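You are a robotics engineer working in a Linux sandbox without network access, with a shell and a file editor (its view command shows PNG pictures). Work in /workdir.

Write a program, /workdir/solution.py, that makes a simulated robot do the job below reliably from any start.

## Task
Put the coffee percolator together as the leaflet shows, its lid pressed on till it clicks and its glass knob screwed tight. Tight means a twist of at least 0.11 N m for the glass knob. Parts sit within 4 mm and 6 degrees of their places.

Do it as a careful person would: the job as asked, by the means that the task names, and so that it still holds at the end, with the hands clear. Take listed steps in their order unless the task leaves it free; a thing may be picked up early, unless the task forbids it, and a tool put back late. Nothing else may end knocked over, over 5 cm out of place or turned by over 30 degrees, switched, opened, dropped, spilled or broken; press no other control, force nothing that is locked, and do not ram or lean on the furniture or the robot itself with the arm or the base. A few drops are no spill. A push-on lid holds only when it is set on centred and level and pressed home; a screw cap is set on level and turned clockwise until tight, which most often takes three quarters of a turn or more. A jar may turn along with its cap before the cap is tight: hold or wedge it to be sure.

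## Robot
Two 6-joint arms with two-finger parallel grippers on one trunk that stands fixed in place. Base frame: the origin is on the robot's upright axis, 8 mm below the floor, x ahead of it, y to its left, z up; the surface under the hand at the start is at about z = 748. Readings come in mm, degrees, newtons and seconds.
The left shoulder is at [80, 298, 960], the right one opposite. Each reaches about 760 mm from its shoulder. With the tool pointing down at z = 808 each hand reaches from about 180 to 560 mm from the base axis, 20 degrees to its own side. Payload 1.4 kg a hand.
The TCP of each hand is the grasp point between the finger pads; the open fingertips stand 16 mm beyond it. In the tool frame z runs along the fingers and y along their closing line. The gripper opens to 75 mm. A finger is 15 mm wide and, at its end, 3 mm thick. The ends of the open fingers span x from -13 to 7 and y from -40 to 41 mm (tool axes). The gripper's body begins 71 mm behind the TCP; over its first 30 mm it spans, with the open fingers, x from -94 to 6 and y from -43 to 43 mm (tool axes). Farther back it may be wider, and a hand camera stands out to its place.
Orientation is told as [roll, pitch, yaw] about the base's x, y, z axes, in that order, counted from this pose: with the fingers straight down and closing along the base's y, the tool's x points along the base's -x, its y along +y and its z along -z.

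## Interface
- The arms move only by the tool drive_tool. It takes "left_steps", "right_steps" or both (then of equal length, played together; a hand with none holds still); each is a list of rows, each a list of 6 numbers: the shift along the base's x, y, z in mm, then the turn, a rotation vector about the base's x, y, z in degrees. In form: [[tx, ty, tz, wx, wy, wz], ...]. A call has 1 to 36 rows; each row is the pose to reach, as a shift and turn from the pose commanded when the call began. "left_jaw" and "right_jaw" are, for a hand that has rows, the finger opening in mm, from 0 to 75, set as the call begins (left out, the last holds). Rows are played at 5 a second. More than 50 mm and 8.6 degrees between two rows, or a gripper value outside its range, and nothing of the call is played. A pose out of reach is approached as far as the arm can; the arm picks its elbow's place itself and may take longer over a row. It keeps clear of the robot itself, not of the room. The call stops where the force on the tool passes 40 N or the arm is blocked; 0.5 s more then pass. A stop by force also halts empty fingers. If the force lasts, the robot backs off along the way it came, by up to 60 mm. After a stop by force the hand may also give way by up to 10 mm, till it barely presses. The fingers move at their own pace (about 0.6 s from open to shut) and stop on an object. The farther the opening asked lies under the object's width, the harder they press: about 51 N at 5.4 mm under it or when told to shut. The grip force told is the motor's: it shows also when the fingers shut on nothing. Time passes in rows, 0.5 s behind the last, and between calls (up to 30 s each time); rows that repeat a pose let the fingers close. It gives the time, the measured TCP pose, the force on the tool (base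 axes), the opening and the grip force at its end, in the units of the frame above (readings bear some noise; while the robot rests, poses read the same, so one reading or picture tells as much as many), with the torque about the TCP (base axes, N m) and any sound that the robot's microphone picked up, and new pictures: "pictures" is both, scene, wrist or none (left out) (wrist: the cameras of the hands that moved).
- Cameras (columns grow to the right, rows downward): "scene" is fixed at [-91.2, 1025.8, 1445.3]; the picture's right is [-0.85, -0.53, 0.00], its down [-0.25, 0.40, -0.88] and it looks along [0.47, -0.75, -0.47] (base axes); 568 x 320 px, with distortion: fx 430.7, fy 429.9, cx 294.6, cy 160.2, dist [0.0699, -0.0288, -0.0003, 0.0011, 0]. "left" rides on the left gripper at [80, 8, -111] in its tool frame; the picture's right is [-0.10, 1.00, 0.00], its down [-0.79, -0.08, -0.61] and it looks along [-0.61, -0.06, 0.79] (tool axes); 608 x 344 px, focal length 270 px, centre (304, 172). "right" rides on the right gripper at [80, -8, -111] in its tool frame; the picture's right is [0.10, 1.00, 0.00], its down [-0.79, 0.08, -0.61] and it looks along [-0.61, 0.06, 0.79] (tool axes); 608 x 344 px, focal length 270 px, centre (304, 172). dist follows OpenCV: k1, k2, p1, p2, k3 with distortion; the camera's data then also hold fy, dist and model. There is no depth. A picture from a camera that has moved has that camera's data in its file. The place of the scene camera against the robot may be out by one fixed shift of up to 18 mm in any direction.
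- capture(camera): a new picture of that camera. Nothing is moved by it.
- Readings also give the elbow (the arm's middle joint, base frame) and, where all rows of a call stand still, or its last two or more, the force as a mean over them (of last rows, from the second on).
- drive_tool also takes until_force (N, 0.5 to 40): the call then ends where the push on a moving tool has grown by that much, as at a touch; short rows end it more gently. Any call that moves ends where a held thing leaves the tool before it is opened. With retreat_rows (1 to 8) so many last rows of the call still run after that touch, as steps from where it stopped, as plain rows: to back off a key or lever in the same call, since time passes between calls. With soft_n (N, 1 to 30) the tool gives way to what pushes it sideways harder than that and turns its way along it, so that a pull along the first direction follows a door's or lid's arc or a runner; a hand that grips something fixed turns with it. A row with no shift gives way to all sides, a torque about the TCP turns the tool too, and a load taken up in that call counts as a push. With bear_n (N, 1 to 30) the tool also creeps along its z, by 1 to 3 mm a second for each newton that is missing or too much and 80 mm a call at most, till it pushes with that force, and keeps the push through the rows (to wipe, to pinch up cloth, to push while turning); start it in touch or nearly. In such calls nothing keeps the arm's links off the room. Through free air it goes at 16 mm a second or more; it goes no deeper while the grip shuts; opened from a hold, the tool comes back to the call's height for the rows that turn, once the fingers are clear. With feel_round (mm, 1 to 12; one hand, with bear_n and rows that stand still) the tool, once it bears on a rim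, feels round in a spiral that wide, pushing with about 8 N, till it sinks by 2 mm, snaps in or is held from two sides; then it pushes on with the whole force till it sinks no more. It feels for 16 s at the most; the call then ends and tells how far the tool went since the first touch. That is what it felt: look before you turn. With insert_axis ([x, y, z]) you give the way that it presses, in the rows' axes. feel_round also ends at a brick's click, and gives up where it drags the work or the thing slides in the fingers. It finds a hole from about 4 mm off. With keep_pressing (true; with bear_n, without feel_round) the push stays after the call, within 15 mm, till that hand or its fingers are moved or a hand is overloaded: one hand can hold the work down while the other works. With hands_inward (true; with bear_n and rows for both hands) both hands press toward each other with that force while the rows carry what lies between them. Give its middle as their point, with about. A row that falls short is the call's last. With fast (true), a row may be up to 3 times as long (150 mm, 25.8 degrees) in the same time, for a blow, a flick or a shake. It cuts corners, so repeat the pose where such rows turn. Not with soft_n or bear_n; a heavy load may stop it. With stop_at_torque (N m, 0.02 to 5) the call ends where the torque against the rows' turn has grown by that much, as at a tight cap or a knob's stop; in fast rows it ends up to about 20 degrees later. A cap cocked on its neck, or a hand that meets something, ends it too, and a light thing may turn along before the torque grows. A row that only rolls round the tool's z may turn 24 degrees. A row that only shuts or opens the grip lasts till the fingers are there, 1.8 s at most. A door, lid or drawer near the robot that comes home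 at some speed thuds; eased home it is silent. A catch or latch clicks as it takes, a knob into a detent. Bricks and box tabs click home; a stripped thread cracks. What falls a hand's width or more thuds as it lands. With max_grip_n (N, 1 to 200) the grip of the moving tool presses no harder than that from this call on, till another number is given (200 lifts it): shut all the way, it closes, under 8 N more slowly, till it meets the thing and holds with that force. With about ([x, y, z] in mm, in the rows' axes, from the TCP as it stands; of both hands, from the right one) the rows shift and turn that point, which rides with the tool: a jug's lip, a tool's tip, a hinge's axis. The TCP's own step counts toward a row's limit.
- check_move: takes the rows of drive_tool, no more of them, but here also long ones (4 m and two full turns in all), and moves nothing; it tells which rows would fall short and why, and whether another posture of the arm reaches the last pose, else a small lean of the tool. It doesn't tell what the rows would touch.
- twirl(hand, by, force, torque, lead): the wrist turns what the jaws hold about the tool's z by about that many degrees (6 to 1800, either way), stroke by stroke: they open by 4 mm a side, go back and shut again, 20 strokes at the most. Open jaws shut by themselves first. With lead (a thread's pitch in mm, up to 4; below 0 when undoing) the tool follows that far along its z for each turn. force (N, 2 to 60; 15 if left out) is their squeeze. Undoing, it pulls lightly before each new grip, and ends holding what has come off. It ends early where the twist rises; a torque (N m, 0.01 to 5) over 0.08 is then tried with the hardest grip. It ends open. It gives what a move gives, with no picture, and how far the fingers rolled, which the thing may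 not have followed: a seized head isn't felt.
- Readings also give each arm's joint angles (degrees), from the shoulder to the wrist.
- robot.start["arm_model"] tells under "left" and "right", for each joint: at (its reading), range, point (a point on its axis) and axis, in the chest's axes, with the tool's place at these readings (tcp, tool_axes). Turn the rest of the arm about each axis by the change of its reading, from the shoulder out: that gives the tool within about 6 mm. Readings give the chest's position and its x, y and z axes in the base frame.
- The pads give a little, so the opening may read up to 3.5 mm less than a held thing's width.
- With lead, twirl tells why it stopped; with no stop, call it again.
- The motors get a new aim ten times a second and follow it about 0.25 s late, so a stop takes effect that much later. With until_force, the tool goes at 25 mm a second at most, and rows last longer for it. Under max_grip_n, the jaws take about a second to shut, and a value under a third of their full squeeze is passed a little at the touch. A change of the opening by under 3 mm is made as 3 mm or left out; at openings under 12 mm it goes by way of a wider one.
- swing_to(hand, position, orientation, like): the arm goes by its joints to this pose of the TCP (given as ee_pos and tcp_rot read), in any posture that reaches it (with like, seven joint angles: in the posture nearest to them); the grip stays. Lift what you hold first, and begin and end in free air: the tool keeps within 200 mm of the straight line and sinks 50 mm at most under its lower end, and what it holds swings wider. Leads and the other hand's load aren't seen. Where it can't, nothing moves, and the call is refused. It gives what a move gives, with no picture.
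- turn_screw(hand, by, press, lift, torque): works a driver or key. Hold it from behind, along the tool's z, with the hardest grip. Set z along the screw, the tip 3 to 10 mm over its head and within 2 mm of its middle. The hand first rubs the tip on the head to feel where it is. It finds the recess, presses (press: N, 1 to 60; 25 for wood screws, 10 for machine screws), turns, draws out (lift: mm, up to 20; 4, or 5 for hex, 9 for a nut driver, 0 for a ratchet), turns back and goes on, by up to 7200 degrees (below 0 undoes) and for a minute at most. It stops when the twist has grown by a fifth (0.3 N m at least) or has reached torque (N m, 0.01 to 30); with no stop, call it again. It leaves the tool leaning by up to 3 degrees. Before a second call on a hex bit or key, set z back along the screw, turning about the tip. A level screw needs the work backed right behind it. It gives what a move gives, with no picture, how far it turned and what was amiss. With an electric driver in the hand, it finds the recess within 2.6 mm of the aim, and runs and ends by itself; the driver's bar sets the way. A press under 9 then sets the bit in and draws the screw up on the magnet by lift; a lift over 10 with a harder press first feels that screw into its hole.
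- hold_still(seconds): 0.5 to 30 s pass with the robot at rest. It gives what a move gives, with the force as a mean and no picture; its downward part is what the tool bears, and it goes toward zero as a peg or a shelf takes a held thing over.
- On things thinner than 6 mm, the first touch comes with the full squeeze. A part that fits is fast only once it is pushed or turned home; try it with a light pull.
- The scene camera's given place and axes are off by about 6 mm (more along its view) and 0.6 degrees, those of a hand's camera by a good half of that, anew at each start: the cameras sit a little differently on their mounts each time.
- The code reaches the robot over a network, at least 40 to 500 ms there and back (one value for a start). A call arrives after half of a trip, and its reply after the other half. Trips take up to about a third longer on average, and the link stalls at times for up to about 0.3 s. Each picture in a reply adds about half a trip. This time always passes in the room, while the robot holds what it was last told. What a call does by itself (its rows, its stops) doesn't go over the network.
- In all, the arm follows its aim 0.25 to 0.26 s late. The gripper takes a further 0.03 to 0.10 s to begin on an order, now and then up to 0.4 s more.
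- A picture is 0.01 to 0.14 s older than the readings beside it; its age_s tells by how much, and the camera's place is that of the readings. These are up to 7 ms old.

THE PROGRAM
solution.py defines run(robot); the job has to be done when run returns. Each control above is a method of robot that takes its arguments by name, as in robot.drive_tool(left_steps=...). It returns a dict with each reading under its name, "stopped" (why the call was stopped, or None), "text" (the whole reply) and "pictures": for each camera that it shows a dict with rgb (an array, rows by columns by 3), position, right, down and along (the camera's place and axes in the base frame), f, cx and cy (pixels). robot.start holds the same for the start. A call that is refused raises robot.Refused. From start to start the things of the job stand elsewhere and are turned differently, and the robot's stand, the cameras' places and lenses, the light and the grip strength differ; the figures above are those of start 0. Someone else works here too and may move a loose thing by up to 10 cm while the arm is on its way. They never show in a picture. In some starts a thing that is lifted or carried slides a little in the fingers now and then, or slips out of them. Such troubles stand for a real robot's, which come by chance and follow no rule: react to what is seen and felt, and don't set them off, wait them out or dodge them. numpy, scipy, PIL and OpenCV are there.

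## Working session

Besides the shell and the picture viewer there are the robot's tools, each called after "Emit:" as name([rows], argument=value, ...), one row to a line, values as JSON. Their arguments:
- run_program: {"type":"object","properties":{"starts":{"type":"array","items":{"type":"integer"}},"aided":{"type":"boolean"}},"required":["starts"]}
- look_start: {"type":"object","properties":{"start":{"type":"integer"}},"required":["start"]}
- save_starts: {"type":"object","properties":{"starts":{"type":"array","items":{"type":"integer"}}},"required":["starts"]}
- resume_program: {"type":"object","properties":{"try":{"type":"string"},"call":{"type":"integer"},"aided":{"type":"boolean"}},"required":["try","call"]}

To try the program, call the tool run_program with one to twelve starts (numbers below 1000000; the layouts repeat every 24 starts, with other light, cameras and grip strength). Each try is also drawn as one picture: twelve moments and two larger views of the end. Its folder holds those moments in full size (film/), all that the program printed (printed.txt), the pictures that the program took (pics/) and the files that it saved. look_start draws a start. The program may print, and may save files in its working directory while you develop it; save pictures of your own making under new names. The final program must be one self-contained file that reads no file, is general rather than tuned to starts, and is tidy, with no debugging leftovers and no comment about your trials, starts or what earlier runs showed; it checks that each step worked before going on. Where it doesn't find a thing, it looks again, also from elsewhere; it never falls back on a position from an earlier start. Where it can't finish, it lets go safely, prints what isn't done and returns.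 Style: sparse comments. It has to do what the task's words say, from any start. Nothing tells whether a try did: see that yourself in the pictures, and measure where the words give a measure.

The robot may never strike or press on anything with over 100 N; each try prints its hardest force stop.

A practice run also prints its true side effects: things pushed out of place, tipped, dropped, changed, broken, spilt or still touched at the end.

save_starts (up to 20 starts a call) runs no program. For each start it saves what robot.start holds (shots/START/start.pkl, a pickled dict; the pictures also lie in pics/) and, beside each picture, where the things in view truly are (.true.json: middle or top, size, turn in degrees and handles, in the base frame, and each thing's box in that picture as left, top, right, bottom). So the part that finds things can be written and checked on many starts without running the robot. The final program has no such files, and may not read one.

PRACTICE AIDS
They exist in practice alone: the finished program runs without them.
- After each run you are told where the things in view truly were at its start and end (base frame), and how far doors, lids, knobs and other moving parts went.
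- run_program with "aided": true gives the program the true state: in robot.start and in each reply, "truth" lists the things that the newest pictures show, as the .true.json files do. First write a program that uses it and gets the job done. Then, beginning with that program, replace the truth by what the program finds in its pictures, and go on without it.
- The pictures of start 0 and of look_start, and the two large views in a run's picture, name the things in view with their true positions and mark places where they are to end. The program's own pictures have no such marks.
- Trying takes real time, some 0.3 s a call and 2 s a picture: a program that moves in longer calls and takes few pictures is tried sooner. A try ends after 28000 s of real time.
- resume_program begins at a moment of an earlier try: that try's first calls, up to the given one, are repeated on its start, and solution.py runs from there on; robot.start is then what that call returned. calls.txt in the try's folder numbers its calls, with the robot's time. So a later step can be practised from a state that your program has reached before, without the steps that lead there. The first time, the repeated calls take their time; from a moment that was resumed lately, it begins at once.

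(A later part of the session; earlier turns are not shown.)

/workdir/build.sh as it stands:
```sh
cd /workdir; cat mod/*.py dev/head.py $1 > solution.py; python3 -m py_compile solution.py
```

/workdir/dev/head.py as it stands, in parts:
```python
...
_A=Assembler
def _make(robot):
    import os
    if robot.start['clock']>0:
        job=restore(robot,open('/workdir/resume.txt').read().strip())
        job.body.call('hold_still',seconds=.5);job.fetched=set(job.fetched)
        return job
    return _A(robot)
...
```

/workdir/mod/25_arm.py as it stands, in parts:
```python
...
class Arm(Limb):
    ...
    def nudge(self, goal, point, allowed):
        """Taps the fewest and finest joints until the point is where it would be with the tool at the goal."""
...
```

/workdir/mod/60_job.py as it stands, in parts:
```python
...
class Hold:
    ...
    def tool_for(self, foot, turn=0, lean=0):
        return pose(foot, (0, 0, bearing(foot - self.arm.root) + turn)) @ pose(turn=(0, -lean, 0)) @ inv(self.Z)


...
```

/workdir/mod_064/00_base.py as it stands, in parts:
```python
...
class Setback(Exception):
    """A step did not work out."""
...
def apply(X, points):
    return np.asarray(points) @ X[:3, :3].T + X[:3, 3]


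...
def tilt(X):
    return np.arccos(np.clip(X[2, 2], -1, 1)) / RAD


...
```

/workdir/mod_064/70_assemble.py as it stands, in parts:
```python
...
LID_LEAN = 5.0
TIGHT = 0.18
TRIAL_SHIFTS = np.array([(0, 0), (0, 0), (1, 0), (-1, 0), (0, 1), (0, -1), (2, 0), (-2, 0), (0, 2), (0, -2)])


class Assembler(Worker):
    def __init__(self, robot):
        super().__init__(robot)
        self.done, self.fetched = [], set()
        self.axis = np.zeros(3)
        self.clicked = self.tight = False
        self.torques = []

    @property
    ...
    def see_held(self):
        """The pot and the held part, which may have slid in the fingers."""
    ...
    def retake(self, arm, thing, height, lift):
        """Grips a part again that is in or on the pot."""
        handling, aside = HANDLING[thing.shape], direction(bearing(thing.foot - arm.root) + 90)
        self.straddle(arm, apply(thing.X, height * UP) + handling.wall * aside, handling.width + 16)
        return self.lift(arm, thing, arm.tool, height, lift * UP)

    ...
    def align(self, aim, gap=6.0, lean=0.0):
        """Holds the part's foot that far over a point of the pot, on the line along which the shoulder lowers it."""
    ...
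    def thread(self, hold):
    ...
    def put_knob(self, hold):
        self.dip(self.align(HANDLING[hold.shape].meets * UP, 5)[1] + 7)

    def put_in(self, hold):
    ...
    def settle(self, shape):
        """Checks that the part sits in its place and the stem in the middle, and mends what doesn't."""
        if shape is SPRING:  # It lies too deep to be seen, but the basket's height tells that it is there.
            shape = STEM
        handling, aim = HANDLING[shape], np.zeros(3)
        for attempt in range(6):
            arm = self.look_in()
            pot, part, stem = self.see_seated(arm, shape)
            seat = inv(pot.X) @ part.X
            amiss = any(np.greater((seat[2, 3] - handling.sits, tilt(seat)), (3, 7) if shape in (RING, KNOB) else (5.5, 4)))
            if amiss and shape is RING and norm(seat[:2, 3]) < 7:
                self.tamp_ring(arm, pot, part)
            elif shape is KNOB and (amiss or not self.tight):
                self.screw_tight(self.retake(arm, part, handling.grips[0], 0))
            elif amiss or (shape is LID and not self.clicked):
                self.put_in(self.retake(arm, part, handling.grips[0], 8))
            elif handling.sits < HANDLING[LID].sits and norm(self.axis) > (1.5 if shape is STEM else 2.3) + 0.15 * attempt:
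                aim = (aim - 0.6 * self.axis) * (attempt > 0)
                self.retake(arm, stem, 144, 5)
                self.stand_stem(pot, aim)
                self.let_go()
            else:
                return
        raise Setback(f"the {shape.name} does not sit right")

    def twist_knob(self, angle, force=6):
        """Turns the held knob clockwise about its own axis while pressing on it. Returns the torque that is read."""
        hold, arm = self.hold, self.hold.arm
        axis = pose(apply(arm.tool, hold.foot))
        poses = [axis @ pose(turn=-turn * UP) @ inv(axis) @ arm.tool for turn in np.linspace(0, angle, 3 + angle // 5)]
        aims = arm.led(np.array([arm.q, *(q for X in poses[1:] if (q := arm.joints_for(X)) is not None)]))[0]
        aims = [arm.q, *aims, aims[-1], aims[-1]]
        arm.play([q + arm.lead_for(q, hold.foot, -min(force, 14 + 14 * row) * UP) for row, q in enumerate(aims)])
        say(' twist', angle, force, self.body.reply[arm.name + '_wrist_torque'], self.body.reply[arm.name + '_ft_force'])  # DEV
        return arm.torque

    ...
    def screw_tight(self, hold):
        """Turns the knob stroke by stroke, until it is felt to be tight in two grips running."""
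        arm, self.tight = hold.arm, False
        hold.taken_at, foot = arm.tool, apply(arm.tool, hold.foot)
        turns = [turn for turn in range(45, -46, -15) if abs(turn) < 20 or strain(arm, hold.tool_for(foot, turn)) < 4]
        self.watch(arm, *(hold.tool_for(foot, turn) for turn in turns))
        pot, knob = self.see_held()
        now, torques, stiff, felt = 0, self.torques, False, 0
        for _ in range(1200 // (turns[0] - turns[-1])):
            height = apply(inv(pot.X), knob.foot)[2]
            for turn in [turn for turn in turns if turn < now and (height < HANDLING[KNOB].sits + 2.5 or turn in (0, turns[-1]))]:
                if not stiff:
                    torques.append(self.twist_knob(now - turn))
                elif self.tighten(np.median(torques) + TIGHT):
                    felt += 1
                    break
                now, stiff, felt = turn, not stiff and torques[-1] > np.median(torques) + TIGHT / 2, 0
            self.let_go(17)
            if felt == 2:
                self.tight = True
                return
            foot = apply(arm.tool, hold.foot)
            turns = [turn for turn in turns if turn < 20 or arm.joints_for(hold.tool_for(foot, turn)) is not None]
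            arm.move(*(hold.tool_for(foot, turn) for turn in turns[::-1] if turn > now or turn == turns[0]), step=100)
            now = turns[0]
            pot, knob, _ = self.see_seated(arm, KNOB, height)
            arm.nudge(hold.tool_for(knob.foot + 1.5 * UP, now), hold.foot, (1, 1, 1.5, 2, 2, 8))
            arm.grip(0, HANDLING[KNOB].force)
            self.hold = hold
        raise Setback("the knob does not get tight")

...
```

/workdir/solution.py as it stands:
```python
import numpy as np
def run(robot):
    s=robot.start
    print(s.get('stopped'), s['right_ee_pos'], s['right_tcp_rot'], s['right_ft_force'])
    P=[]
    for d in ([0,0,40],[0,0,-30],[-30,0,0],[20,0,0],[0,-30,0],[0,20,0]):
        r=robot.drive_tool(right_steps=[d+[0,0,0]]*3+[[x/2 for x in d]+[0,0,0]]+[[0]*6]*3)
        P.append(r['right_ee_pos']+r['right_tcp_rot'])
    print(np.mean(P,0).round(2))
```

```bash
cd /workdir && for f in runs/0{49,50,63,64,67}*/log.txt; do awk -v f=$f '/held knob/{p=l;l=$0} / twist /{print substr(f,6,13), p, "=>", l; exit}' $f | sed -e 's/#[0-9]*//g' -e 's/held knob//g' -e 's/\[(.\{8,30\})\]//g' -e 's/  */ /g'; done; grep -n "knob\|twist" runs/067_start534/log.txt | sed -e 's/\[(.\{8,30\})\]//g' | cut -c1-130 | tail -62 | head -44
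```

```text
049_start249/ [ 0.9 -0.5 185.9] t0.5 [(0.8, 165), (0.79, 108), (0.77, 270), (0.72, 48)] T[ 0.7 -0.2 185. ] t1 => [ 0.3 0.2 177.8] t0.3 [(0.81, 201), (0.8, 107), (0.77, 250), (0.78, 49)] T[ -1.3 -0.2 178. ] t0 
049_start276/ [ -0.2 -0.3 184.1] t0.5 [(0.78, 165), (0.78, 115), (0.83, 260), (0.72, 48)] T[ -1.4 -1.2 185. ] t1 => [ 0.7 0.3 177.6] t1.3 [(0.79, 186), (0.81, 107), (0.84, 250), (0.76, 43)] T[ 0.6 -0.2 178. ] t0 
049_start277/ [ -0.2 0.1 184.3] t1.4 [(0.84, 134), (0.79, 106), (0.74, 296), (0.57, 46)] T[ 0.3 -1.1 184. ] t1 => [ -0.4 0.4 178. ] t1.0 [(0.83, 150), (0.77, 110), (0.8, 246), (0.68, 41)] T[ 0.3 -1.1 178. ] t0 
049_start278/ [ 0.6 -0.3 184.7] t0.6 [(0.79, 151), (0.8, 111), (0.71, 264), (0.52, 47)] T[ -0.7 -1.1 185. ] t1 => [ 0.9 0.2 177.7] t1.0 [(0.76, 168), (0.85, 111), (0.72, 247), (0.63, 46)] T[ 0.3 -0.1 178. ] t0 
049_start279/ [ 0. 0.3 184.7] t0.4 [(0.86, 109), (0.76, 117), (0.7, 300), (0.6, 54)] T[ -1.2 -0.2 185. ] t1 => [ 1. 0.3 177.3] t1.1 [(0.84, 116), (0.86, 117), (0.75, 245), (0.64, 50)] T[ -0.2 -0.2 178. ] t0 
049_start280/ [ 0. -0.2 184.2] t0.9 [(0.79, 135), (0.59, 125), (0.79, 259), (0.7, 49)] T[ -1.1 -0.6 184. ] t1 => [ 0.9 -0.2 177.2] t0.3 [(0.73, 152), (0.69, 128), (0.83, 215), (0.75, 41)] T[ -0.1 -0.6 178. ] t0 
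049_start281/ [ -0.3 -0.1 185.1] t0.4 [(0.82, 153), (0.68, 111), (0.76, 302), (0.68, 54)] T[ -0.4 0.3 185. ] t0 => [ -0. -0.3 177.6] t2.2 [(0.81, 169), (0.7, 111), (0.76, 247), (0.65, 49)] T[ -0.4 0.3 178. ] t0 
049_start282/ [ 0. -0.4 184.2] t1.5 [(0.81, 139), (0.8, 117), (0.78, 290), (0.66, 53)] T[ -0.1 -1.7 185. ] t1 => [ 0.9 0.6 177.5] t1.9 [(0.8, 150), (0.84, 116), (0.83, 243), (0.74, 45)] T[ -0.1 -0.7 178. ] t0 
049_start283/ [ 0.5 0.7 184.5] t0.7 [(0.84, 128), (0.78, 123), (0.77, 296), (0.77, 57)] T[ -0.1 0.4 184. ] t1 => [ 0. -0.4 178. ] t0.0 [(0.85, 132), (0.86, 119), (0.79, 248), (0.85, 41)] T[ -0.1 0.4 178. ] t0 
049_start285/ [ 0.3 0.9 183.5] t0.6 [(0.85, 119), (0.81, 119), (0.82, 251), (0.66, 46)] T[ 0.2 0.4 184. ] t2 => [ 0.9 0.5 177.1] t0.4 [(0.82, 126), (0.82, 120), (0.83, 244), (0.74, 47)] T[ 0.2 -0.6 179. ] t0 
049_start286/ [ 0.2 -0.2 186.3] t0.5 [(0.8, 159), (0.76, 115), (0.78, 306), (0.77, 56)] T[ -0.1 -1.1 187. ] t1 => [ -0. 0.1 177.8] t0.6 [(0.82, 171), (0.79, 116), (0.82, 250), (0.78, 42)] T[ -0.1 -1.1 178. ] t0 
050_start284/ [ 0.1 0.6 185.3] t0.3 [(0.78, 153), (0.83, 115), (0.77, 301), (0.59, 54)] T[ -0.7 0. 186. ] t1 => [ 0.2 -0.2 178. ] t0.2 [(0.75, 181), (0.79, 114), (0.75, 248), (0.73, 41)] T[ 0.3 0. 178. ] t0 
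050_start287/ [ -0.3 0.6 185. ] t0.4 [(0.77, 163), (0.75, 118), (0.8, 262), (0.64, 48)] T[ -2.3 0.9 186. ] t0 => [ 0.6 -0. 177.4] t0.2 [(0.73, 186), (0.73, 121), (0.78, 250), (0.73, 45)] T[ -1.3 -0.1 178. ] t0 
050_start288/ [ 0.6 -0. 185.4] t0.9 [(0.82, 160), (0.84, 107), (0.77, 303), (0.5, 57)] T[ -1.2 0.2 186. ] t1 => [ 0.9 0.5 177. ] t1.2 [(0.84, 188), (0.89, 106), (0.8, 244), (0.56, 50)] T[ -0.2 1.2 178. ] t0 
050_start289/ [ 0.2 -0.3 182.6] t0.4 [(0.75, 129), (0.79, 119), (0.82, 249), (0.57, 48)] T[ -1.4 0.1 183. ] t1 => [ 1.1 -0.6 177. ] t0.5 [(0.74, 135), (0.76, 119), (0.8, 248), (0.69, 48)] T[ -0.4 -0.9 178. ] t0 
050_start290/ [ 0.6 0.7 185. ] t1.2 [(0.87, 117), (0.81, 117), (0.76, 298), (0.56, 55)] T[ -0.2 0.3 185. ] t1 => [ 1.2 0.5 176.7] t0.5 [(0.87, 133), (0.84, 120), (0.75, 258), (0.54, 46)] T[ -0.2 0.3 178. ] t0 
050_start291/ [ 0.4 -0.2 184.8] t1.7 [(0.7, 168), (0.7, 109), (0.71, 298), (0.69, 46)] T[ 0.6 0.3 185. ] t1 => [ 0.5 -0.1 177.7] t0.6 [(0.74, 193), (0.71, 110), (0.74, 247), (0.83, 42)] T[ 0.6 0.3 178. ] t0 
050_start292/ [ 0.2 -0.1 184.4] t0.8 [(0.75, 135), (0.69, 117), (0.79, 294), (0.73, 55)] T[ -0.3 0.1 184. ] t1 => [ 0.4 0.4 177.4] t0.4 [(0.73, 148), (0.76, 121), (0.8, 244), (0.78, 50)] T[ -1.3 1.1 179. ] t0 
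050_start293/ [ -0.2 0.1 183.7] t1.6 [(0.9, 98), (0.74, 151), (0.79, 254), (0.7, 61)] T[ 0.2 1.4 184. ] t1 => [ 0.6 0.3 177.3] t1.3 [(0.88, 108), (0.79, 150), (0.78, 244), (0.82, 62)] T[ -0.8 0.4 178. ] t0 
050_start294/ [ 0.7 0.8 185.5] t1.1 [(0.88, 104), (0.85, 130), (0.77, 303), (0.79, 54)] T[ 1. 0.2 186. ] t1 => [ 0.7 0. 177.3] t0.7 [(0.81, 118), (0.84, 131), (0.81, 245), (0.8, 49)] T[ 1. -0.8 179. ] t0 
050_start295/ [ -0.4 -0.3 184.4] t0.7 [(0.87, 174), (0.85, 109), (0.76, 254), (0.69, 49)] T[ 0. -0.8 184. ] t1 => [ -0. 0.2 177.7] t0.5 [(0.87, 200), (0.81, 108), (0.8, 214), (0.8, 39)] T[ 0. 0.2 178. ] t0 
050_start296/ [ 0.4 0.2 185. ] t0.4 [(0.79, 138), (0.71, 118), (0.71, 302), (0.81, 54)] T[ 0.3 -0.2 186. ] t0 => [ 0.9 -0.4 177. ] t0.2 [(0.77, 149), (0.69, 118), (0.74, 247), (0.72, 50)] T[ 0.3 -0.2 178. ] t0 
050_start299/ [ 0.4 -0.7 185.9] t0.8 [(0.82, 180), (0.77, 111), (0.76, 308), (0.7, 51)] T[ -0.9 -0.1 186. ] t0 => [ 0.2 -0.1 177.7] t0.8 [(0.82, 205), (0.76, 111), (0.8, 245), (0.76, 46)] T[ 0.1 -0.1 178. ] t0 
063_start1037 [ 0.3 -0.1 184.1] t0.3 [(0.81, 113), (0.84, 118), (0.73, 292), (0.56, 53)] T[ 0.2 0.2 184. ] t1 => [ 0.9 0.1 177.2] t1.1 [(0.8, 122), (0.85, 116), (0.74, 244), (0.75, 49)] T[ 0.2 0.2 178. ] t0 
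063_start1042 [ 0. -0.4 184.6] t0.9 [(0.85, 138), (0.79, 114), (0.8, 256), (0.7, 49)] T[ -1.7 -0.2 185. ] t2 => [ 0.2 -0. 177.4] t1.4 [(0.85, 154), (0.81, 115), (0.79, 247), (0.78, 42)] T[ -0.7 0.8 179. ] t0 
063_start1059 [ 0.2 -0.3 184.3] t0.3 [(0.75, 193), (0.67, 106), (0.77, 262), (0.74, 42)] T[ 0.3 0. 184. ] t1 => [ 0. -0.3 177.5] t1.0 [(0.74, 212), (0.74, 106), (0.78, 251), (0.79, 40)] T[ 0.3 0. 178. ] t0 
063_start1085 [ 0.7 -0.1 183.2] t1.3 [(0.83, 143), (0.81, 115), (0.76, 256), (0.8, 46)] T[ 0.1 0.3 183. ] t1 => [ 0.3 0.1 178. ] t0.3 [(0.81, 155), (0.67, 122), (0.78, 250), (0.81, 45)] T[ 0.1 0.3 178. ] t0 
063_start1102 [ 0. 0.5 184.6] t0.9 [(0.82, 145), (0.71, 111), (0.71, 294), (0.77, 47)] T[ -0.2 0.3 184. ] t2 => [ 0.4 0. 177.2] t2.0 [(0.81, 165), (0.76, 111), (0.74, 260), (0.74, 47)] T[ -0. 0.1 178. ] t0 
063_start506/ [ -0.3 0. 185.6] t1.1 [(0.87, 154), (0.8, 109), (0.86, 248), (0.78, 26)] T[ -0.4 1.1 186. ] t0 => [ 0.5 0.2 177.3] t1.2 [(0.86, 172), (0.82, 111), (0.86, 226), (0.88, 25)] T[ 0.6 1.1 178. ] t0 
064_start1010 [ 0.1 -0.6 184.7] t0.8 [(0.79, 138), (0.59, 118), (0.82, 302), (0.8, 54)] T[ -0.3 -0.1 185. ] t1 => [ 0.5 0.3 177.4] t0.3 [(0.77, 147), (0.69, 119), (0.8, 249), (0.8, 42)] T[ 0.7 -0.1 178. ] t0 
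064_start1059 [ 0.1 0.6 184.6] t0.5 [(0.74, 195), (0.69, 105), (0.75, 264), (0.76, 42)] T[ -0.7 0. 184. ] t2 => [ 0.5 0.1 177.2] t0.9 [(0.7, 209), (0.77, 103), (0.75, 252), (0.77, 41)] T[ 0.3 0. 178. ] t0 
064_start1102 [ -0.4 0.5 184.1] t0.7 [(0.8, 151), (0.71, 112), (0.69, 294), (0.68, 52)] T[ -1.2 0.3 184. ] t1 => [ -0.4 0. 178. ] t0.9 [(0.82, 173), (0.75, 111), (0.7, 258), (0.72, 46)] T[ -0.2 0.3 178. ] t0 
067_start528/ [ -0.1 -0.2 186.9] t1.4 [(0.83, 123), (0.77, 125), (0.74, 311), (0.49, 55)] T[ -0.9 0.3 188. ] t1 => [ 0.8 0.8 176.8] t0.5 [(0.82, 132), (0.8, 129), (0.78, 247), (0.65, 50)] T[ -0.9 0.3 178. ] t0 
067_start534/ [ -0.2 -0.2 184.2] t1.5 [(0.81, 148), (0.81, 116), (0.72, 290), (0.48, 54)] T[ 0.1 0.5 184. ] t1 => [ 0.2 -0. 178.1] t0.3 [(0.83, 160), (0.73, 117), (0.77, 246), (0.64, 44)] T[ 0.1 -0.5 179. ] t0 
193: twist 15 6 [0.07, 0.06, 0.1] [2.3, -3.1, 6.1]
194: twist 15 6 [0.0, -0.08, 0.08] [-6.2, 5.6, 3.8]
195:#138#139 seat knob [  0.8  -0.6 174.7] t0.3  T[  1.1   0.5 176. ] t0 
196: twist 15 6 [-0.09, -0.02, 0.05] [-2.9, 2.0, 2.2]
197: twist 15 6 [-0.08, -0.04, 0.08] [-5.4, 5.4, 3.7]
198:#140#141 seat knob [  1.   -0.8 174.1] t0.1  T[  1.1   0.5 176. ] t0 
199: twist 15 6 [-0.06, 0.05, 0.08] [1.1, -1.7, 5.8]
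200: twist 15 6 [0.01, 0.01, 0.11] [-5.1, 4.5, 4.1]
201:#142#143 seat knob [  0.8  -0.7 174.1] t0.3  T[  1.1   0.5 176. ] t0 
202: twist 15 6 [-0.06, 0.07, 0.09] [3.1, -3.2, 6.9]
203: twist 15 6 [0.0, -0.04, 0.09] [-5.4, 3.2, 4.3]
204:#144#145 seat knob [  1.2  -0.7 173.5] t0.3  T[  1.1   0.5 175. ] t0 
205: twist 15 6 [0.09, 0.08, 0.09] [3.1, -4.6, 8.8]
206: twist 15 6 [0.1, -0.11, 0.09] [-6.2, 5.3, 3.2]
207:#146#147 seat knob [  0.8  -0.5 173.9] t1.1  T[  1.1   0.5 175. ] t0 
208: twist 15 6 [0.07, 0.16, 0.09] [3.9, -3.9, 9.2]
209: twist 15 6 [0.06, -0.13, 0.08] [-6.7, 5.1, 3.3]
210:#148#149 seat knob [  0.8  -0.6 173.1] t0.3  T[  1.1   0.5 175. ] t0 
211: twist 15 6 [0.05, 0.09, 0.09] [4.8, -4.6, 6.7]
212: twist 15 6 [0.06, 0.01, 0.12] [-4.4, 2.6, 4.3]
213:#150#151 seat knob [  0.8  -0.7 172.7] t0.2  T[  1.1   0.5 174. ] t0 
214: twist 15 6 [0.01, 0.03, 0.1] [2.4, -2.7, 5.7]
215: twist 15 6 [-0.05, -0.02, 0.08] [-5.7, 5.0, 3.9]
216:#152#153 seat knob [  0.9  -0.7 172.3] t0.3  T[  1.1   0.5 174. ] t0 
217: twist 15 6 [-0.1, -0.12, 0.06] [-5.5, 3.8, 1.7]
218: twist 15 6 [0.08, -0.03, 0.06] [-5.7, 5.4, 4.7]
219:#154#155 seat knob [  1.1  -0.8 171.9] t0.3  T[  1.1  -0.5 174. ] t0 
220: twist 15 6 [-0.13, -0.01, 0.15] [3.3, -2.8, 7.8]
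221: twist 15 6 [0.01, 0.05, 0.13] [-5.5, 4.3, 4.3]
222:#156#157 seat knob [  1.1  -0.9 171.7] t0.5  T[ -0.2   0.3 173. ] t0 
223: twist 15 6 [-0.1, -0.03, 0.13] [-3.8, 3.8, 2.0]
224: twist 15 6 [0.04, -0.08, 0.08] [-6.2, 4.0, 4.8]
225:#158#159 seat knob [  1.1  -0.8 171.3] t0.2  T[ -0.2   0.3 173. ] t0 
226: twist 15 6 [-0.03, 0.02, 0.12] [3.2, -3.1, 7.3]
227: twist 15 6 [0.14, -0.04, 0.08] [-4.0, 1.6, 4.7]
228:#160#161 seat knob [  1.   -0.7 171.1] t0.4  T[ -0.2   0.3 173. ] t0 
229: twist 15 6 [-0.08, 0.04, 0.11] [3.0, -3.0, 6.0]
230: twist 15 6 [0.14, 0.0, 0.1] [-5.2, 3.6, 4.9]
231:#162#163 seat knob [  0.6  -0.5 171. ] t1.0  T[ -0.2   0.3 172. ] t0 
232: twist 15 6 [-0.08, 0.04, 0.08] [-3.7, 4.3, 2.1]
233: twist 15 6 [0.0, -0.28, 0.12] [-6.7, 4.6, 4.3]
234:#164#165 seat knob [  0.8  -0.5 170.5] t0.1  T[ -0.2   0.3 172. ] t0 
235: twist 15 6 [-0.1, 0.05, 0.11] [0.2, -1.3, 5.0]
236: twist 15 6 [0.11, -0.03, 0.08] [-6.3, 4.5, 4.8]
```

```bash
cd /workdir && sed -n 165,196p runs/067_start534/log.txt | sed -e 's/\[(.*)\]//g' | cut -c1-130; ls runs | tail -6; for d in runs/068* runs/069* runs/070*; do echo $d; cat $d/printed.txt | cut -c1-200 | head -20; [ -f $d/log.txt ] && sed -e 's/\[(.*)\]//g' $d/log.txt | cut -c1-130 | head -30; done
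```

```text
knob left cost 1.0 pitch 30.0 h 3.5 t 803.8
#112 pick  [1.86 0.32 0.87] [ 22.21 -17.07 -47.06]
#113 pick  [2.34 0.34 0.53] [ 0.21  0.11 -0.14]
 grip 39.6 22.9
== ck 522 over pot 827.3
#114#115 held knob [ -9.4   3.8 212. ] t0.6  T[ -8.9   3.5 212. ] t1 
#116#117 held knob [ -1.2  -2.2 186.3] t2.4  T[ -0.9  -1.5 186. ] t1 
#118#119 held knob [  0.7   0.6 184.4] t1.8  T[  1.1   1.5 185. ] t0 
#120#121 held knob [  1.1  -0.4 186.4] t1.5  T[  1.1   0.5 187. ] t1 
#122#123 held knob [ -0.2  -0.2 184.2] t1.5  T[  0.1   0.5 184. ] t1 
#124#125 held knob [  0.2  -0.  178.1] t0.3  T[  0.1  -0.5 179. ] t0 
 twist 15 6 [0.04, 0.12, 0.1] [-4.6, 4.3, 5.0]
#126#127 seat knob [  1.5  -0.9 176.4] t0.6  T[  0.1   0.5 178. ] t0 
 twist 15 6 [-0.03, 0.01, 0.07] [2.9, -2.4, 5.8]
 twist 15 6 [0.0, -0.11, 0.05] [-6.3, 4.8, 4.4]
#128#129 seat knob [  1.1  -0.8 176.2] t0.3  T[  0.1   0.5 178. ] t0 
 twist 15 6 [-0.14, -0.03, 0.08] [-3.6, 2.7, 4.5]
 twist 15 6 [-0.04, -0.1, 0.08] [-6.0, 4.7, 4.0]
#130#131 seat knob [  1.1  -0.8 175.8] t0.3  T[  0.1   0.5 178. ] t0 
 twist 15 6 [-0.03, -0.03, 0.09] [2.2, -3.4, 6.5]
 twist 15 6 [-0.04, -0.13, 0.11] [-6.2, 5.2, 4.7]
#132#133 seat knob [  0.9  -0.7 175.7] t0.3  T[  0.1   0.5 177. ] t0 
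 twist 15 6 [-0.14, -0.11, 0.14] [-2.8, 3.5, 1.7]
 twist 15 6 [0.03, 0.03, 0.09] [-5.8, 4.1, 4.8]
#134#135 seat knob [  1.   -0.7 175.2] t0.1  T[  1.1   0.5 177. ] t0 
 twist 15 6 [-0.06, -0.07, 0.07] [1.1, -1.6, 3.0]
 twist 15 6 [-0.07, -0.15, 0.06] [-6.5, 4.4, 4.5]
#136#137 seat knob [  1.2  -0.8 174.8] t0.3  T[  1.1   0.5 177. ] t0 
 twist 15 6 [0.07, 0.06, 0.1] [2.3, -3.1, 6.1]
 twist 15 6 [0.0, -0.08, 0.08] [-6.2, 5.6, 3.8]
#138#139 seat knob [  0.8  -0.6 174.7] t0.3  T[  1.1   0.5 176. ] t0 
 twist 15 6 [-0.09, -0.02, 0.05] [-2.9, 2.0, 2.2]
066_start539
067_start528
067_start534
068_start534
069_start534
070_start534
runs/068_start534
None [274.4, -349.3, 998.8] [-0.8, -8.1, -13.7] [0.0, 0.4, 0.1]
[ 2.7610e+02 -3.4813e+02  9.9852e+02 -6.8000e-01 -7.6200e+00 -1.3780e+01]
runs/069_start534
None [274.3, -349.7, 998.8] [-0.9, -8.1, -13.7] [0.4, 0.4, 0.4]
[ 2.7463e+02 -3.4978e+02  9.9823e+02 -9.0000e-01 -7.5700e+00 -1.3670e+01]
runs/070_start534
None [424.1, -83.3, 973.3] [-0.5, -15.2, 28.0] [2.1, 1.3, 1.4]
[ 4.2175e+02 -8.5920e+01  9.7022e+02 -5.8000e-01 -1.4600e+01  2.8200e+01]
```

```bash
cd /workdir && python3 - <<'EOF'
from dev.ed import sub
sub('70','''        self.clicked = self.tight = False
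        self.torques = []
''','''        self.clicked = self.threaded = self.tight = False
        self.torques, self.turned = [], 0
''')
sub('70','''TIGHT = 0.18
''','''TIGHT = 0.18
THREAD_PITCH = 4.0
''')
sub('70','''        self.dip(self.align(HANDLING[hold.shape].meets * UP, 5)[1] + 7)
''','''        """Sets the knob squarely on the neck, as a cocked one doesn't catch the thread."""
        for attempt in range(5):
            self.dip(self.align(NECK_TOP * UP, 5)[1] + 7)
            pot, knob = self.see_held()
            seat = inv(pot.X) @ knob.X
            if norm(seat[:2, 3]) < 1.7 + 0.2 * attempt and seat[2, 3] < NECK_TOP - 0.8 + 0.2 * attempt and tilt(seat) < 4:
                self.threaded, self.turned = True, 0
                return
            self.dip(-9)
        raise Setback("the knob does not go on squarely")
''')
sub('70','''            elif shape is KNOB and (amiss or not self.tight):
                self.screw_tight(self.retake(arm, part, handling.grips[0], 0))
            elif amiss or (shape is LID and not self.clicked):
''','''            elif shape is KNOB and not self.threaded:
                self.put_in(self.retake(arm, part, KNOB_GRIP, 14))
            elif shape is KNOB and (amiss or not self.tight):
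                self.screw_tight(self.retake(arm, part, KNOB_GRIP, 0))
            elif amiss or (shape is LID and not self.clicked):
''')
sub('70','''THREAD_PITCH = 4.0
''','''THREAD_PITCH = 4.0
KNOB_GRIP = 7.0
''')
sub('70','''                    torques.append(self.twist_knob(now - turn))
''','''                    torques.append(self.twist_knob(now - turn))
                    self.turned += now - turn
''')
sub('70','''        now, torques, stiff, felt = 0, self.torques, False, 0
        for _ in range(1200 // (turns[0] - turns[-1])):
            height = apply(inv(pot.X), knob.foot)[2]
''','''        height = apply(inv(pot.X), knob.foot)[2]
        now, torques, stiff, felt = 0, self.torques, False, 0
        for _ in range(1200 // (turns[0] - turns[-1])):
''')
sub('70','''            arm.nudge(hold.tool_for(knob.foot + 1.5 * UP, now), hold.foot, (1, 1, 1.5, 2, 2, 8))
''','''            height = apply(inv(pot.X), knob.foot)[2]
            if height < HANDLING[KNOB].let_go - THREAD_PITCH * self.turned / 360 - 4.5:  # It fell past the thread.
                self.threaded = False
                return
            arm.nudge(hold.tool_for(knob.foot + (KNOB_GRIP - hold.height) * UP, now), hold.foot, (1, 1, 1.5, 2, 2, 8))
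''')
EOF
cat dev/sim.py; cat dev/variants.py; ls shots | wc -l
```

```text
# kinematic run of the whole job on every known stand
from dev.lib import *
import dev.lib as L
from dev.variants import V,lay,xform
from multiprocessing import Pool
L.say=lambda*a:0;L.truth=lambda*a:0
def variant_of(sc,l):
    p=sc.things[LID].foot[:2]
    return min((v[2][0] for v in V[l]),key=lambda s:norm(np.array(lay(s)['percolator lid']['centre'][:2])-p) if 'percolator lid' in lay(s) else 1e9)
def ck_scene(path):
    class U(pickle.Unpickler):
        def persistent_load(s,k): return None if k=='BODY' else vars(L)[{'_A':'Assembler'}.get(k,k)]
    return U(open(path,'rb')).load().scene
def full(s):
    T=dict(lay(s))
    for v in V[s%24]:
        r,t=xform(lay(v[2][0]),lay(s))
        for n,k in lay(v[2][0]).items():
            if n in NAMES and n not in T:
                c=r*complex(*k['centre'][:2])+t;T[n]=dict(centre=[c.real,c.imag],yaw=k['yaw']+np.angle(r,1),foot_top_z=T['percolator pot']['foot_top_z'])
    return T
def make(s):
    st=pickle.load(open(f'/workdir/shots/{s}/start.pkl','rb'))
    job=Assembler(FakeRobot([st]));sc=job.scene;T=full(s)
    sc.table=T['percolator pot']['foot_top_z'][0];sc.handle=T['percolator pot']['yaw']
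    for n,t in T.items():
        if n in NAMES: sc.things[NAMES[n]]=Thing(NAMES[n],pose((*tfoot(t,NAMES[n])[:2],sc.table)))
    P=sc.places(CELL);P=P[:,0]+1j*P[:,1];bare=np.zeros(len(P),bool)
    for f in glob.glob('/workdir/runs/0[4-9]*/ck_28.pkl'):
        if int(f.split('_start')[1].split('/')[0])%24!=s%24 or int(f.split('/')[3][:3])<46: continue
        try: o=ck_scene(f)
        except Exception as e: continue
        K=[k for k in o.things if k in sc.things];a,b=(np.array([complex(*x.things[k].foot[:2]) for k in K]) for x in(sc,o))
        r=((b-b.mean())*np.conj(a-a.mean())).sum();r/=abs(r);Q=r*(P-a.mean())+b.mean()
        bare|=o.room_at(np.c_[Q.real,Q.imag])>0
    sc.bare=bare.reshape(sc.bare.shape);sc.map_table([])
    return job
def one(s,seed=None):
    job=make(s);sc=job.scene;out=[];bad=[];cur=[None]
    if seed is not None:
        rng=np.random.default_rng(seed+s)
        for a in job.arms: a.errors=rng.multivariate_normal(np.zeros(42),inv(LINK_ERROR_WEIGHTS))*.8
    Q={arm.name:arm.joints_for(homes(arm)[0]) for arm in job.arms}
    Arm.q=property(lambda s:Q[s.name]);Arm.opening=property(lambda s:30)
    def follow(s,track,**k):
        X=[s.tool_at(q) for q in [s.q,*track]];Q[s.name]=track[-1]
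        jump=max(norm(twist(B@inv(A))[3:]) for A,B in zip(X,X[1:]));far=max(norm((B-A)[:3,3]) for A,B in zip(X,X[1:]))
        P=sweep(job.bulk(s),*X);g=gap_to(P,sc.posts([cur[0]]));z=P[:,2].min()-sc.table
        if jump>15 or far>100 or g<1 or z<-3: bad.append('%s j%d f%d g%d z%d'%(len(out),jump,far,g,z))
    Arm.follow=follow
    def close_in(shape,g):
        job.travel(g.arm,g.X@BACK,g.jaw,then=[g.X]);cur[0]=shape;g.arm.move(within_reach(g.arm,g.X))
        out.append('%s:%s%d'%(shape.name[:3],g.arm.name[0],tilt(g.X@DOWNWARD))+('R%d'%(np.arcsin(abs(g.X[2,1]))/RAD) if abs(g.X[2,1])>.1 else ''))
        return sc.things[shape],g.X
    def lift(arm,thing,tool,height,by):
        job.hold=Hold(arm,thing,tool,height);arm.move(shifted(arm.tool,by));return job.hold
    def set_down(tool):
        h=job.hold;h.arm.move(tool);job.hold=None;X=tool@h.Z;out[-1]+='>%d,%d'%tuple(X[:2,3].round())
        sc.things[h.shape]=Thing(h.shape,pose((*X[:2,3],sc.table)));h.arm.move(h.arm.tool@BACK)
    def pull_in(shape,g):
        close_in(shape,g);out[-1]+='HOOK';g.arm.move(shifted(g.arm.tool,g.pull));g.arm.move(g.arm.tool@BACK);sc.things[shape].X=shifted(sc.things[shape].X,g.pull)
    job.close_in,job.lift,job.set_down,job.pull_in,job.confirm,job.survey=close_in,lift,set_down,pull_in,lambda*a:0,lambda*a:[job.park(arm) for arm in job.far_hand_last()]
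    t0=time.time();far=[0,0]
    try:
        job.stand_pot();t1=time.time()
        for shape in PARTS:
            if shape not in sc.things: continue
            hold=job.fetch(shape);arm,handling=hold.arm,HANDLING[shape]
            above,inside=(hold.tool_for(job.pot_foot+height*UP) for height in(sc.crown_top+25,handling.let_go))
            job.travel(arm,above,then=[inside]);job.watch(arm,above,inside);job.hold=None
            o=job.other(arm);ray=job.pot_foot+150*UP-(o.tool@o.mount)[:3,3];far=[max(far[0],norm(ray)),max(far[1],abs(np.cos((bearing(ray)-bearing(job.pot_foot-arm.root))*RAD)))]
            sc.crown_top=max(sc.crown_top,handling.let_go+shape.height+2);job.done.append(shape)
            cur[0]=POT;job.leave_pot(arm)
    except Setback as e: out.append('FAIL '+str(e))
    out=[o for o in out if len(o)>7]
    return '%d %s pot%s eye %d/%.2f %s %.0fs'%(s,' '.join(out),sorted(int(norm((job.pot_foot-a.root)[:2])) for a in job.arms) if POT in sc.things else '',*far,bad or '',time.time()-t0)
def _one(a):
    try: return one(*a)
    except Exception:
        import traceback;return str(a)+traceback.format_exc()
if __name__=='__main__':
    seed=int(os.environ['SEED']) if 'SEED' in os.environ else None
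    ss=[int(a) for a in sys.argv[1:]] or [v[2][0] for l in range(24) for v in V[l]]
    with Pool(2) as p:
        for l in p.imap(_one,[(s,seed) for s in ss]): print(l,flush=True)
from dev.layouts import *
def xform(A,B):
    n=[k for k in names if k in A and k in B]
    a=np.array([complex(*A[k]['centre'][:2]) for k in n]);b=np.array([complex(*B[k]['centre'][:2]) for k in n])
    r=((b-b.mean())*np.conj(a-a.mean())).sum();r/=abs(r)
    return r,b.mean()-r*a.mean()
V={}
for s in S:
    r,t=xform(lay(s%24),lay(s))
    for k in V.setdefault(s%24,[]):
        if abs(k[0]-r)<.02 and abs(k[1]-t)<8: k[2].append(s);break
    else: V[s%24].append((r,t,[s]))
if __name__=='__main__':
  for l in range(24):
    for r,t,ss in V[l]:
        T=lay(ss[0]);d={k.split()[-1]:min(abs(complex(*T[k]['centre'][:2])-complex(60,y)) for y in(300,-300)) for k in names if k in T}
        print(l,'r%.0f t(%.0f,%.0f)'%(np.angle(r,1),t.real,t.imag),ss[0],'n%d'%len(ss),'pot',round(d['pot']),{k:round(v) for k,v in d.items() if v>690 and k!='pot'} or '')
196
```

```bash
cd /workdir && python3 -m dev.variants | awk '{p=$0; if ($0 ~ /\{/ || $7>700) print}'; python3 -m dev.variants | wc -l; python3 -c "
from dev.layouts import *
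print(len(S),S)"
```

```text
2 r-0 t(100,5) 506 n2 pot 678 {'stem': 699, 'plate': 706}
3 r-0 t(0,0) 3 n3 pot 599 {'stem': 717}
3 r-0 t(53,46) 1059 n1 pot 666 {'stem': 755, 'plate': 736}
4 r-0 t(0,0) 4 n3 pot 643 {'stem': 744}
4 r0 t(-50,5) 52 n6 pot 600 {'stem': 695}
5 r0 t(53,46) 1037 n1 pot 528 {'stem': 713, 'plate': 700, 'ring': 735}
5 r45 t(120,-293) 1085 n1 pot 573 {'plate': 744}
9 r0 t(0,0) 9 n4 pot 665 {'plate': 815, 'lid': 715}
9 r-45 t(-45,151) 57 n7 pot 555 {'spring': 717}
9 r0 t(-71,2) 417 n1 pot 594 {'plate': 746}
10 r-45 t(194,165) 1042 n1 pot 553 {'basket': 707}
11 r0 t(48,52) 59 n4 pot 632 {'spring': 714}
11 r-0 t(93,203) 515 n2 pot 657 {'spring': 736, 'plate': 741}
16 r-0 t(0,0) 16 n1 pot 660 {'plate': 739}
20 r0 t(0,0) 20 n8 pot 664 {'stem': 699}
21 r-0 t(105,96) 69 n4 pot 542 {'spring': 696}
21 r0 t(157,143) 1125 n1 pot 603 {'spring': 727, 'ring': 727}
23 r-45 t(325,393) 1031 n2 pot 619 {'stem': 795, 'basket': 731}
52
196 [0, 1, 2, 3, 4, 5, 6, 7, 8, 9, 10, 11, 12, 13, 14, 15, 16, 17, 18, 19, 20, 21, 22, 23, 48, 49, 50, 51, 52, 53, 54, 55, 56, 57, 58, 59, 60, 61, 62, 63, 64, 65, 66, 67, 68, 69, 70, 71, 75, 76, 77, 81, 83, 86, 88, 90, 92, 99, 100, 105, 107, 112, 114, 129, 153, 177, 201, 225, 249, 273, 297, 321, 345, 369, 393, 417, 506, 515, 1008, 1009, 1010, 1011, 1012, 1013, 1014, 1015, 1016, 1017, 1018, 1019, 1020, 1021, 1022, 1023, 1024, 1025, 1026, 1027, 1028, 1029, 1030, 1031, 1032, 1033, 1034, 1035, 1036, 1037, 1038, 1039, 1040, 1041, 1042, 1043, 1044, 1045, 1046, 1047, 1048, 1049, 1050, 1051, 1052, 1053, 1054, 1055, 1056, 1057, 1058, 1059, 1060, 1061, 1062, 1063, 1064, 1065, 1066, 1067, 1068, 1069, 1070, 1071, 1072, 1073, 1074, 1075, 1076, 1077, 1078, 1079, 1080, 1081, 1082, 1083, 1084, 1085, 1086, 1087, 1088, 1089, 1090, 1091, 1092, 1093, 1094, 1095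, 1096, 1097, 1098, 1099, 1100, 1101, 1102, 1103, 1104, 1105, 1106, 1107, 1108, 1109, 1110, 1111, 1112, 1113, 1114, 1115, 1116, 1117, 1118, 1119, 1120, 1121, 1122, 1123, 1124, 1125]
```

Emit:
save_starts(starts=[529,533,515])

```text
shots/529: start.pkl, pics/000_scene.true.json, pics/000_right.true.json, pics/000_left.true.json
shots/533: start.pkl, pics/000_scene.true.json, pics/000_right.true.json, pics/000_left.true.json
shots/515: start.pkl, pics/000_scene.true.json, pics/000_right.true.json, pics/000_left.true.json
```

```bash
cd /workdir && cat > dev/cock.py <<'EOF'
_put=_A.put_knob
_first=[True]
def _cocked(self,hold):
    if not _first.pop() if _first else True:
        return _put(self,hold)
    self.dip(self.align(NECK_TOP*UP+np.array([2.,0,0]),8,12)[1]+5)
    self.see_held()
    self.threaded,self.turned=True,0
_A.put_knob=_cocked
EOF
sh build.sh dev/cock.py; echo /workdir/runs/067_start528/ck_310.pkl > resume.txt
python3 - <<'EOF'
import re
s=open('/workdir/solution.py').read()
s=s.replace("job.fetched=set(job.fetched)","job.fetched=set(job.fetched);job.threaded=False;job.turned=0")
open('/workdir/solution.py','w').write(s)
EOF
sed -n 305,314p runs/067_start528/calls.txt
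```

```text
305 452.7 s drive_tool
306 452.8 s capture
307 455.1 s drive_tool
308 457.0 s drive_tool
309 461.4 s drive_tool
310 464.5 s drive_tool
311 464.6 s capture
312 464.8 s capture
313 467.1 s drive_tool
314 468.1 s drive_tool
```

Emit:
resume_program(try="067_start528", call=310, aided=true)

```text
start 528: the program ran to its end; ended at 819 s after 164 calls; force stops 0; side effects: none; picture: runs/072_start528/film.png
truly, at the start (base frame, mm): percolator pot middle [516.0, 197.0, 816.0], turned 87.0 degrees; pump stem middle [650.0, 265.0, 820.0], turned -135.0 degrees; stem spring middle [445.0, 356.0, 751.0], turned 36.0 degrees; coffee basket middle [665.0, -7.0, 761.0], turned 87.0 degrees; mesh filter middle [353.0, 350.0, 758.0], turned -1.0 degrees; spreader plate middle [641.0, -140.0, 748.0], turned 65.0 degrees; seal ring middle [449.0, -15.0, 745.0], turned -97.0 degrees; percolator lid middle [466.0, -188.0, 760.0], turned 129.0 degrees; glass knob middle [376.0, -59.0, 757.0], turned -144.0 degrees; rubber grommet middle [449.0, -403.0, 748.0], turned -86.0 degrees; rubber grommet middle [453.0, -455.0, 748.0], turned -86.0 degrees; burner thumb nut middle [458.0, -512.0, 747.0], turned -86.0 degrees; large burner cap middle [533.0, -386.0, 745.0], turned -86.0 degrees; cover thumb nut middle [356.0, 511.0, 747.0], turned -86.0 degrees; large flame ring middle [535.0, -475.0, 746.0], turned -86.0 degrees; panel cover middle [535.0, 469.0, 773.0], turned 4.0 degrees
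truly, at the end (base frame, mm): percolator pot middle [378.0, 64.0, 816.0], turned 56.0 degrees; seal ring middle [370.0, 53.0, 907.0], turned -145.0 degrees; percolator lid middle [371.0, 53.0, 902.0], turned 118.0 degrees; glass knob middle [731.0, 285.0, 761.0], turned 125.0 degrees; rubber grommet middle [449.0, -403.0, 748.0], turned -86.0 degrees; rubber grommet middle [453.0, -455.0, 748.0], turned -86.0 degrees; burner thumb nut middle [458.0, -512.0, 747.0], turned -86.0 degrees; panel cover middle [535.0, 469.0, 773.0], turned 4.0 degrees; large burner cap middle [533.0, -386.0, 745.0], turned -86.0 degrees; large flame ring middle [535.0, -475.0, 746.0], turned -86.0 degrees; large burner head middle [542.0, -563.0, 752.0], turned -86.0 degrees
Setback: the pot is not where it was
Setback: the knob is not where it was
Setback: the knob is not where it was
Setback: the knob is not where it was
Setback: the knob is not where it was
Not fitted: knob
```

```bash
cd /workdir && sed -e 's/\[(.*)\]//g' runs/072_start528/log.txt | grep -v "fallen? knob 0.[123]" | cut -c1-170 | head -90
```

```text
== ck 311 knob 465.6
== ck 311 over pot 465.6
#1#2 held knob [  2.9  -1.6 213.3] t0.5  T[  2.1  -0.7 214. ] t1 
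#3#4 held knob [  1.6  -0.6 187.9] t9.5  T[ -0.9  -2.7 184. ] t11 
#5#6 held knob [  2.9   0.8 188.4] t11.1  T[  0.1  -1.7 184. ] t13 
#7#8 held knob [  2.2   0.  179.9] t9.8  T[  0.1  -1.7 176. ] t11 
#9#10 held knob [  1.6  -0.5 180.4] t10.0  T[  0.1  -1.7 176. ] t11 
 twist 45 6 [-0.01, 0.11, 0.08] [-2.3, -5.2, 4.6]
  ! 336 heard: thud
#11SETBACK the pot is not where it was
  find pot 0.31 [370.79  51.42 740.49] 0.41
  find knob 0.17 [731.49 284.08 740.41] 0.44
  fallen? knob 0.49 0.47 [730. 284. 759.] -138
  fallen? knob 0.52 0.49 [730. 284. 759.] -145
  fallen? knob 0.53 0.52 [729. 283. 759.] -144
table 740.35 handle 54 ([378.0, 64.0, 816.0], [741.0, 891.0], 'yaw', 56.0, 'tilt', 0)
== ck 366 knob 537.6
#12#13 seat seal [  0.5  -0.3 161.9] t0.5  T[ -0.6   0.  162. ] t0 
stand up knob [1000, 44] ([731.0, 285.0, 761.0], [740.0, 783.0], 'yaw', 125.0, 'tilt', 93)
knob left cost 22.71 pitch 15.0 h 7 t 568.5
#14 pick  [4.06 4.78 4.56] [ 46.96  24.27 -23.71]
SETBACK the knob is not where it was
  find pot 0.25 [371.16  50.69 740.69] 0.39
  find knob 0.15 [ 763.72 -135.74  740.36] 0.25
  fallen? knob 0.56 0.47 [729. 284. 759.] -150
  fallen? knob 0.46 0.56 [738. 287. 760.] 16
  fallen? knob 0.59 0.56 [727. 283. 761.] -148
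table 740.3 handle 54 ([378.0, 64.0, 816.0], [741.0, 891.0], 'yaw', 56.0, 'tilt', 0)
== ck 399 knob 620.3
#15#16 seat seal [  0.7  -0.2 161.4] t0.3  T[ -0.6   0.  162. ] t0 
stand up knob [1000, 39] ([731.0, 285.0, 761.0], [740.0, 783.0], 'yaw', 125.0, 'tilt', 93)
knob left cost 20.12 pitch 15.0 h 7 t 647.1
#17 pick  [4.25 5.89 3.88] [ 47.73  22.38 -24.17]
SETBACK the knob is not where it was
  find pot 0.31 [370.64  51.28 740.38] 0.44
  find knob 0.19 [733.25 283.22 740.17] 0.41
  fallen? knob 0.52 0.47 [730. 285. 759.] -137
  fallen? knob 0.43 0.52 [731. 286. 759.] 180
  fallen? knob 0.54 0.52 [729. 284. 760.] -147
table 740.17 handle 54 ([378.0, 64.0, 816.0], [741.0, 891.0], 'yaw', 56.0, 'tilt', 0)
== ck 432 knob 695.9
#18#19 seat seal [  0.3  -0.5 161.9] t0.8  T[ -0.6   0.  162. ] t0 
#20#21 seat seal [  0.8  -0.6 161.4] t3.4  T[ -0.6   0.  162. ] t0 
#22#23 seat seal [ -0.5  -0.2 163.8] t2.7  T[ -0.6   0.  162. ] t0 
#24#25 seat seal [ -4.3   3.4 180.4] t13.0  T[ -0.6   0.  162. ] t0 
#26#27 seat seal [ -1.8   1.3 203.4] t18.0  T[ -0.6   0.  162. ] t0 
stand up knob [1000, 41] ([731.0, 285.0, 761.0], [740.0, 783.0], 'yaw', 125.0, 'tilt', 93)
knob left cost 21.2 pitch 15.0 h 7 t 723.5
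#28 pick  [1.65 3.74 4.64] [ 44.17  21.25 -24.15]
SETBACK the knob is not where it was
  find pot 0.28 [371.18  50.38 740.34] 0.41
  find knob 0.13 [765.22 -16.41 740.13] 0.31
  fallen? knob 0.49 0.47 [730. 283. 757.] -149
  fallen? knob 0.45 0.49 [733. 288. 754.] 179
  fallen? knob 0.51 0.49 [729. 283. 757.] -147
table 740.01 handle 54 ([378.0, 64.0, 816.0], [741.0, 891.0], 'yaw', 56.0, 'tilt', 0)
== ck 465 knob 774.4
#29#30 seat seal [  0.6   0.1 161.6] t0.2  T[ -0.6   0.  162. ] t0 
stand up knob [1000, 43] ([731.0, 285.0, 761.0], [740.0, 783.0], 'yaw', 125.0, 'tilt', 93)
knob left cost 23.17 pitch 15.0 h 7 t 801.1
#31 pick  [1.77 2.93 5.28] [ 45.42  19.49 -22.41]
SETBACK the knob is not where it was
END ['stem', 'spring', 'basket', 'filter', 'plate', 'lid', 'seal ring'] 818.8 474
```

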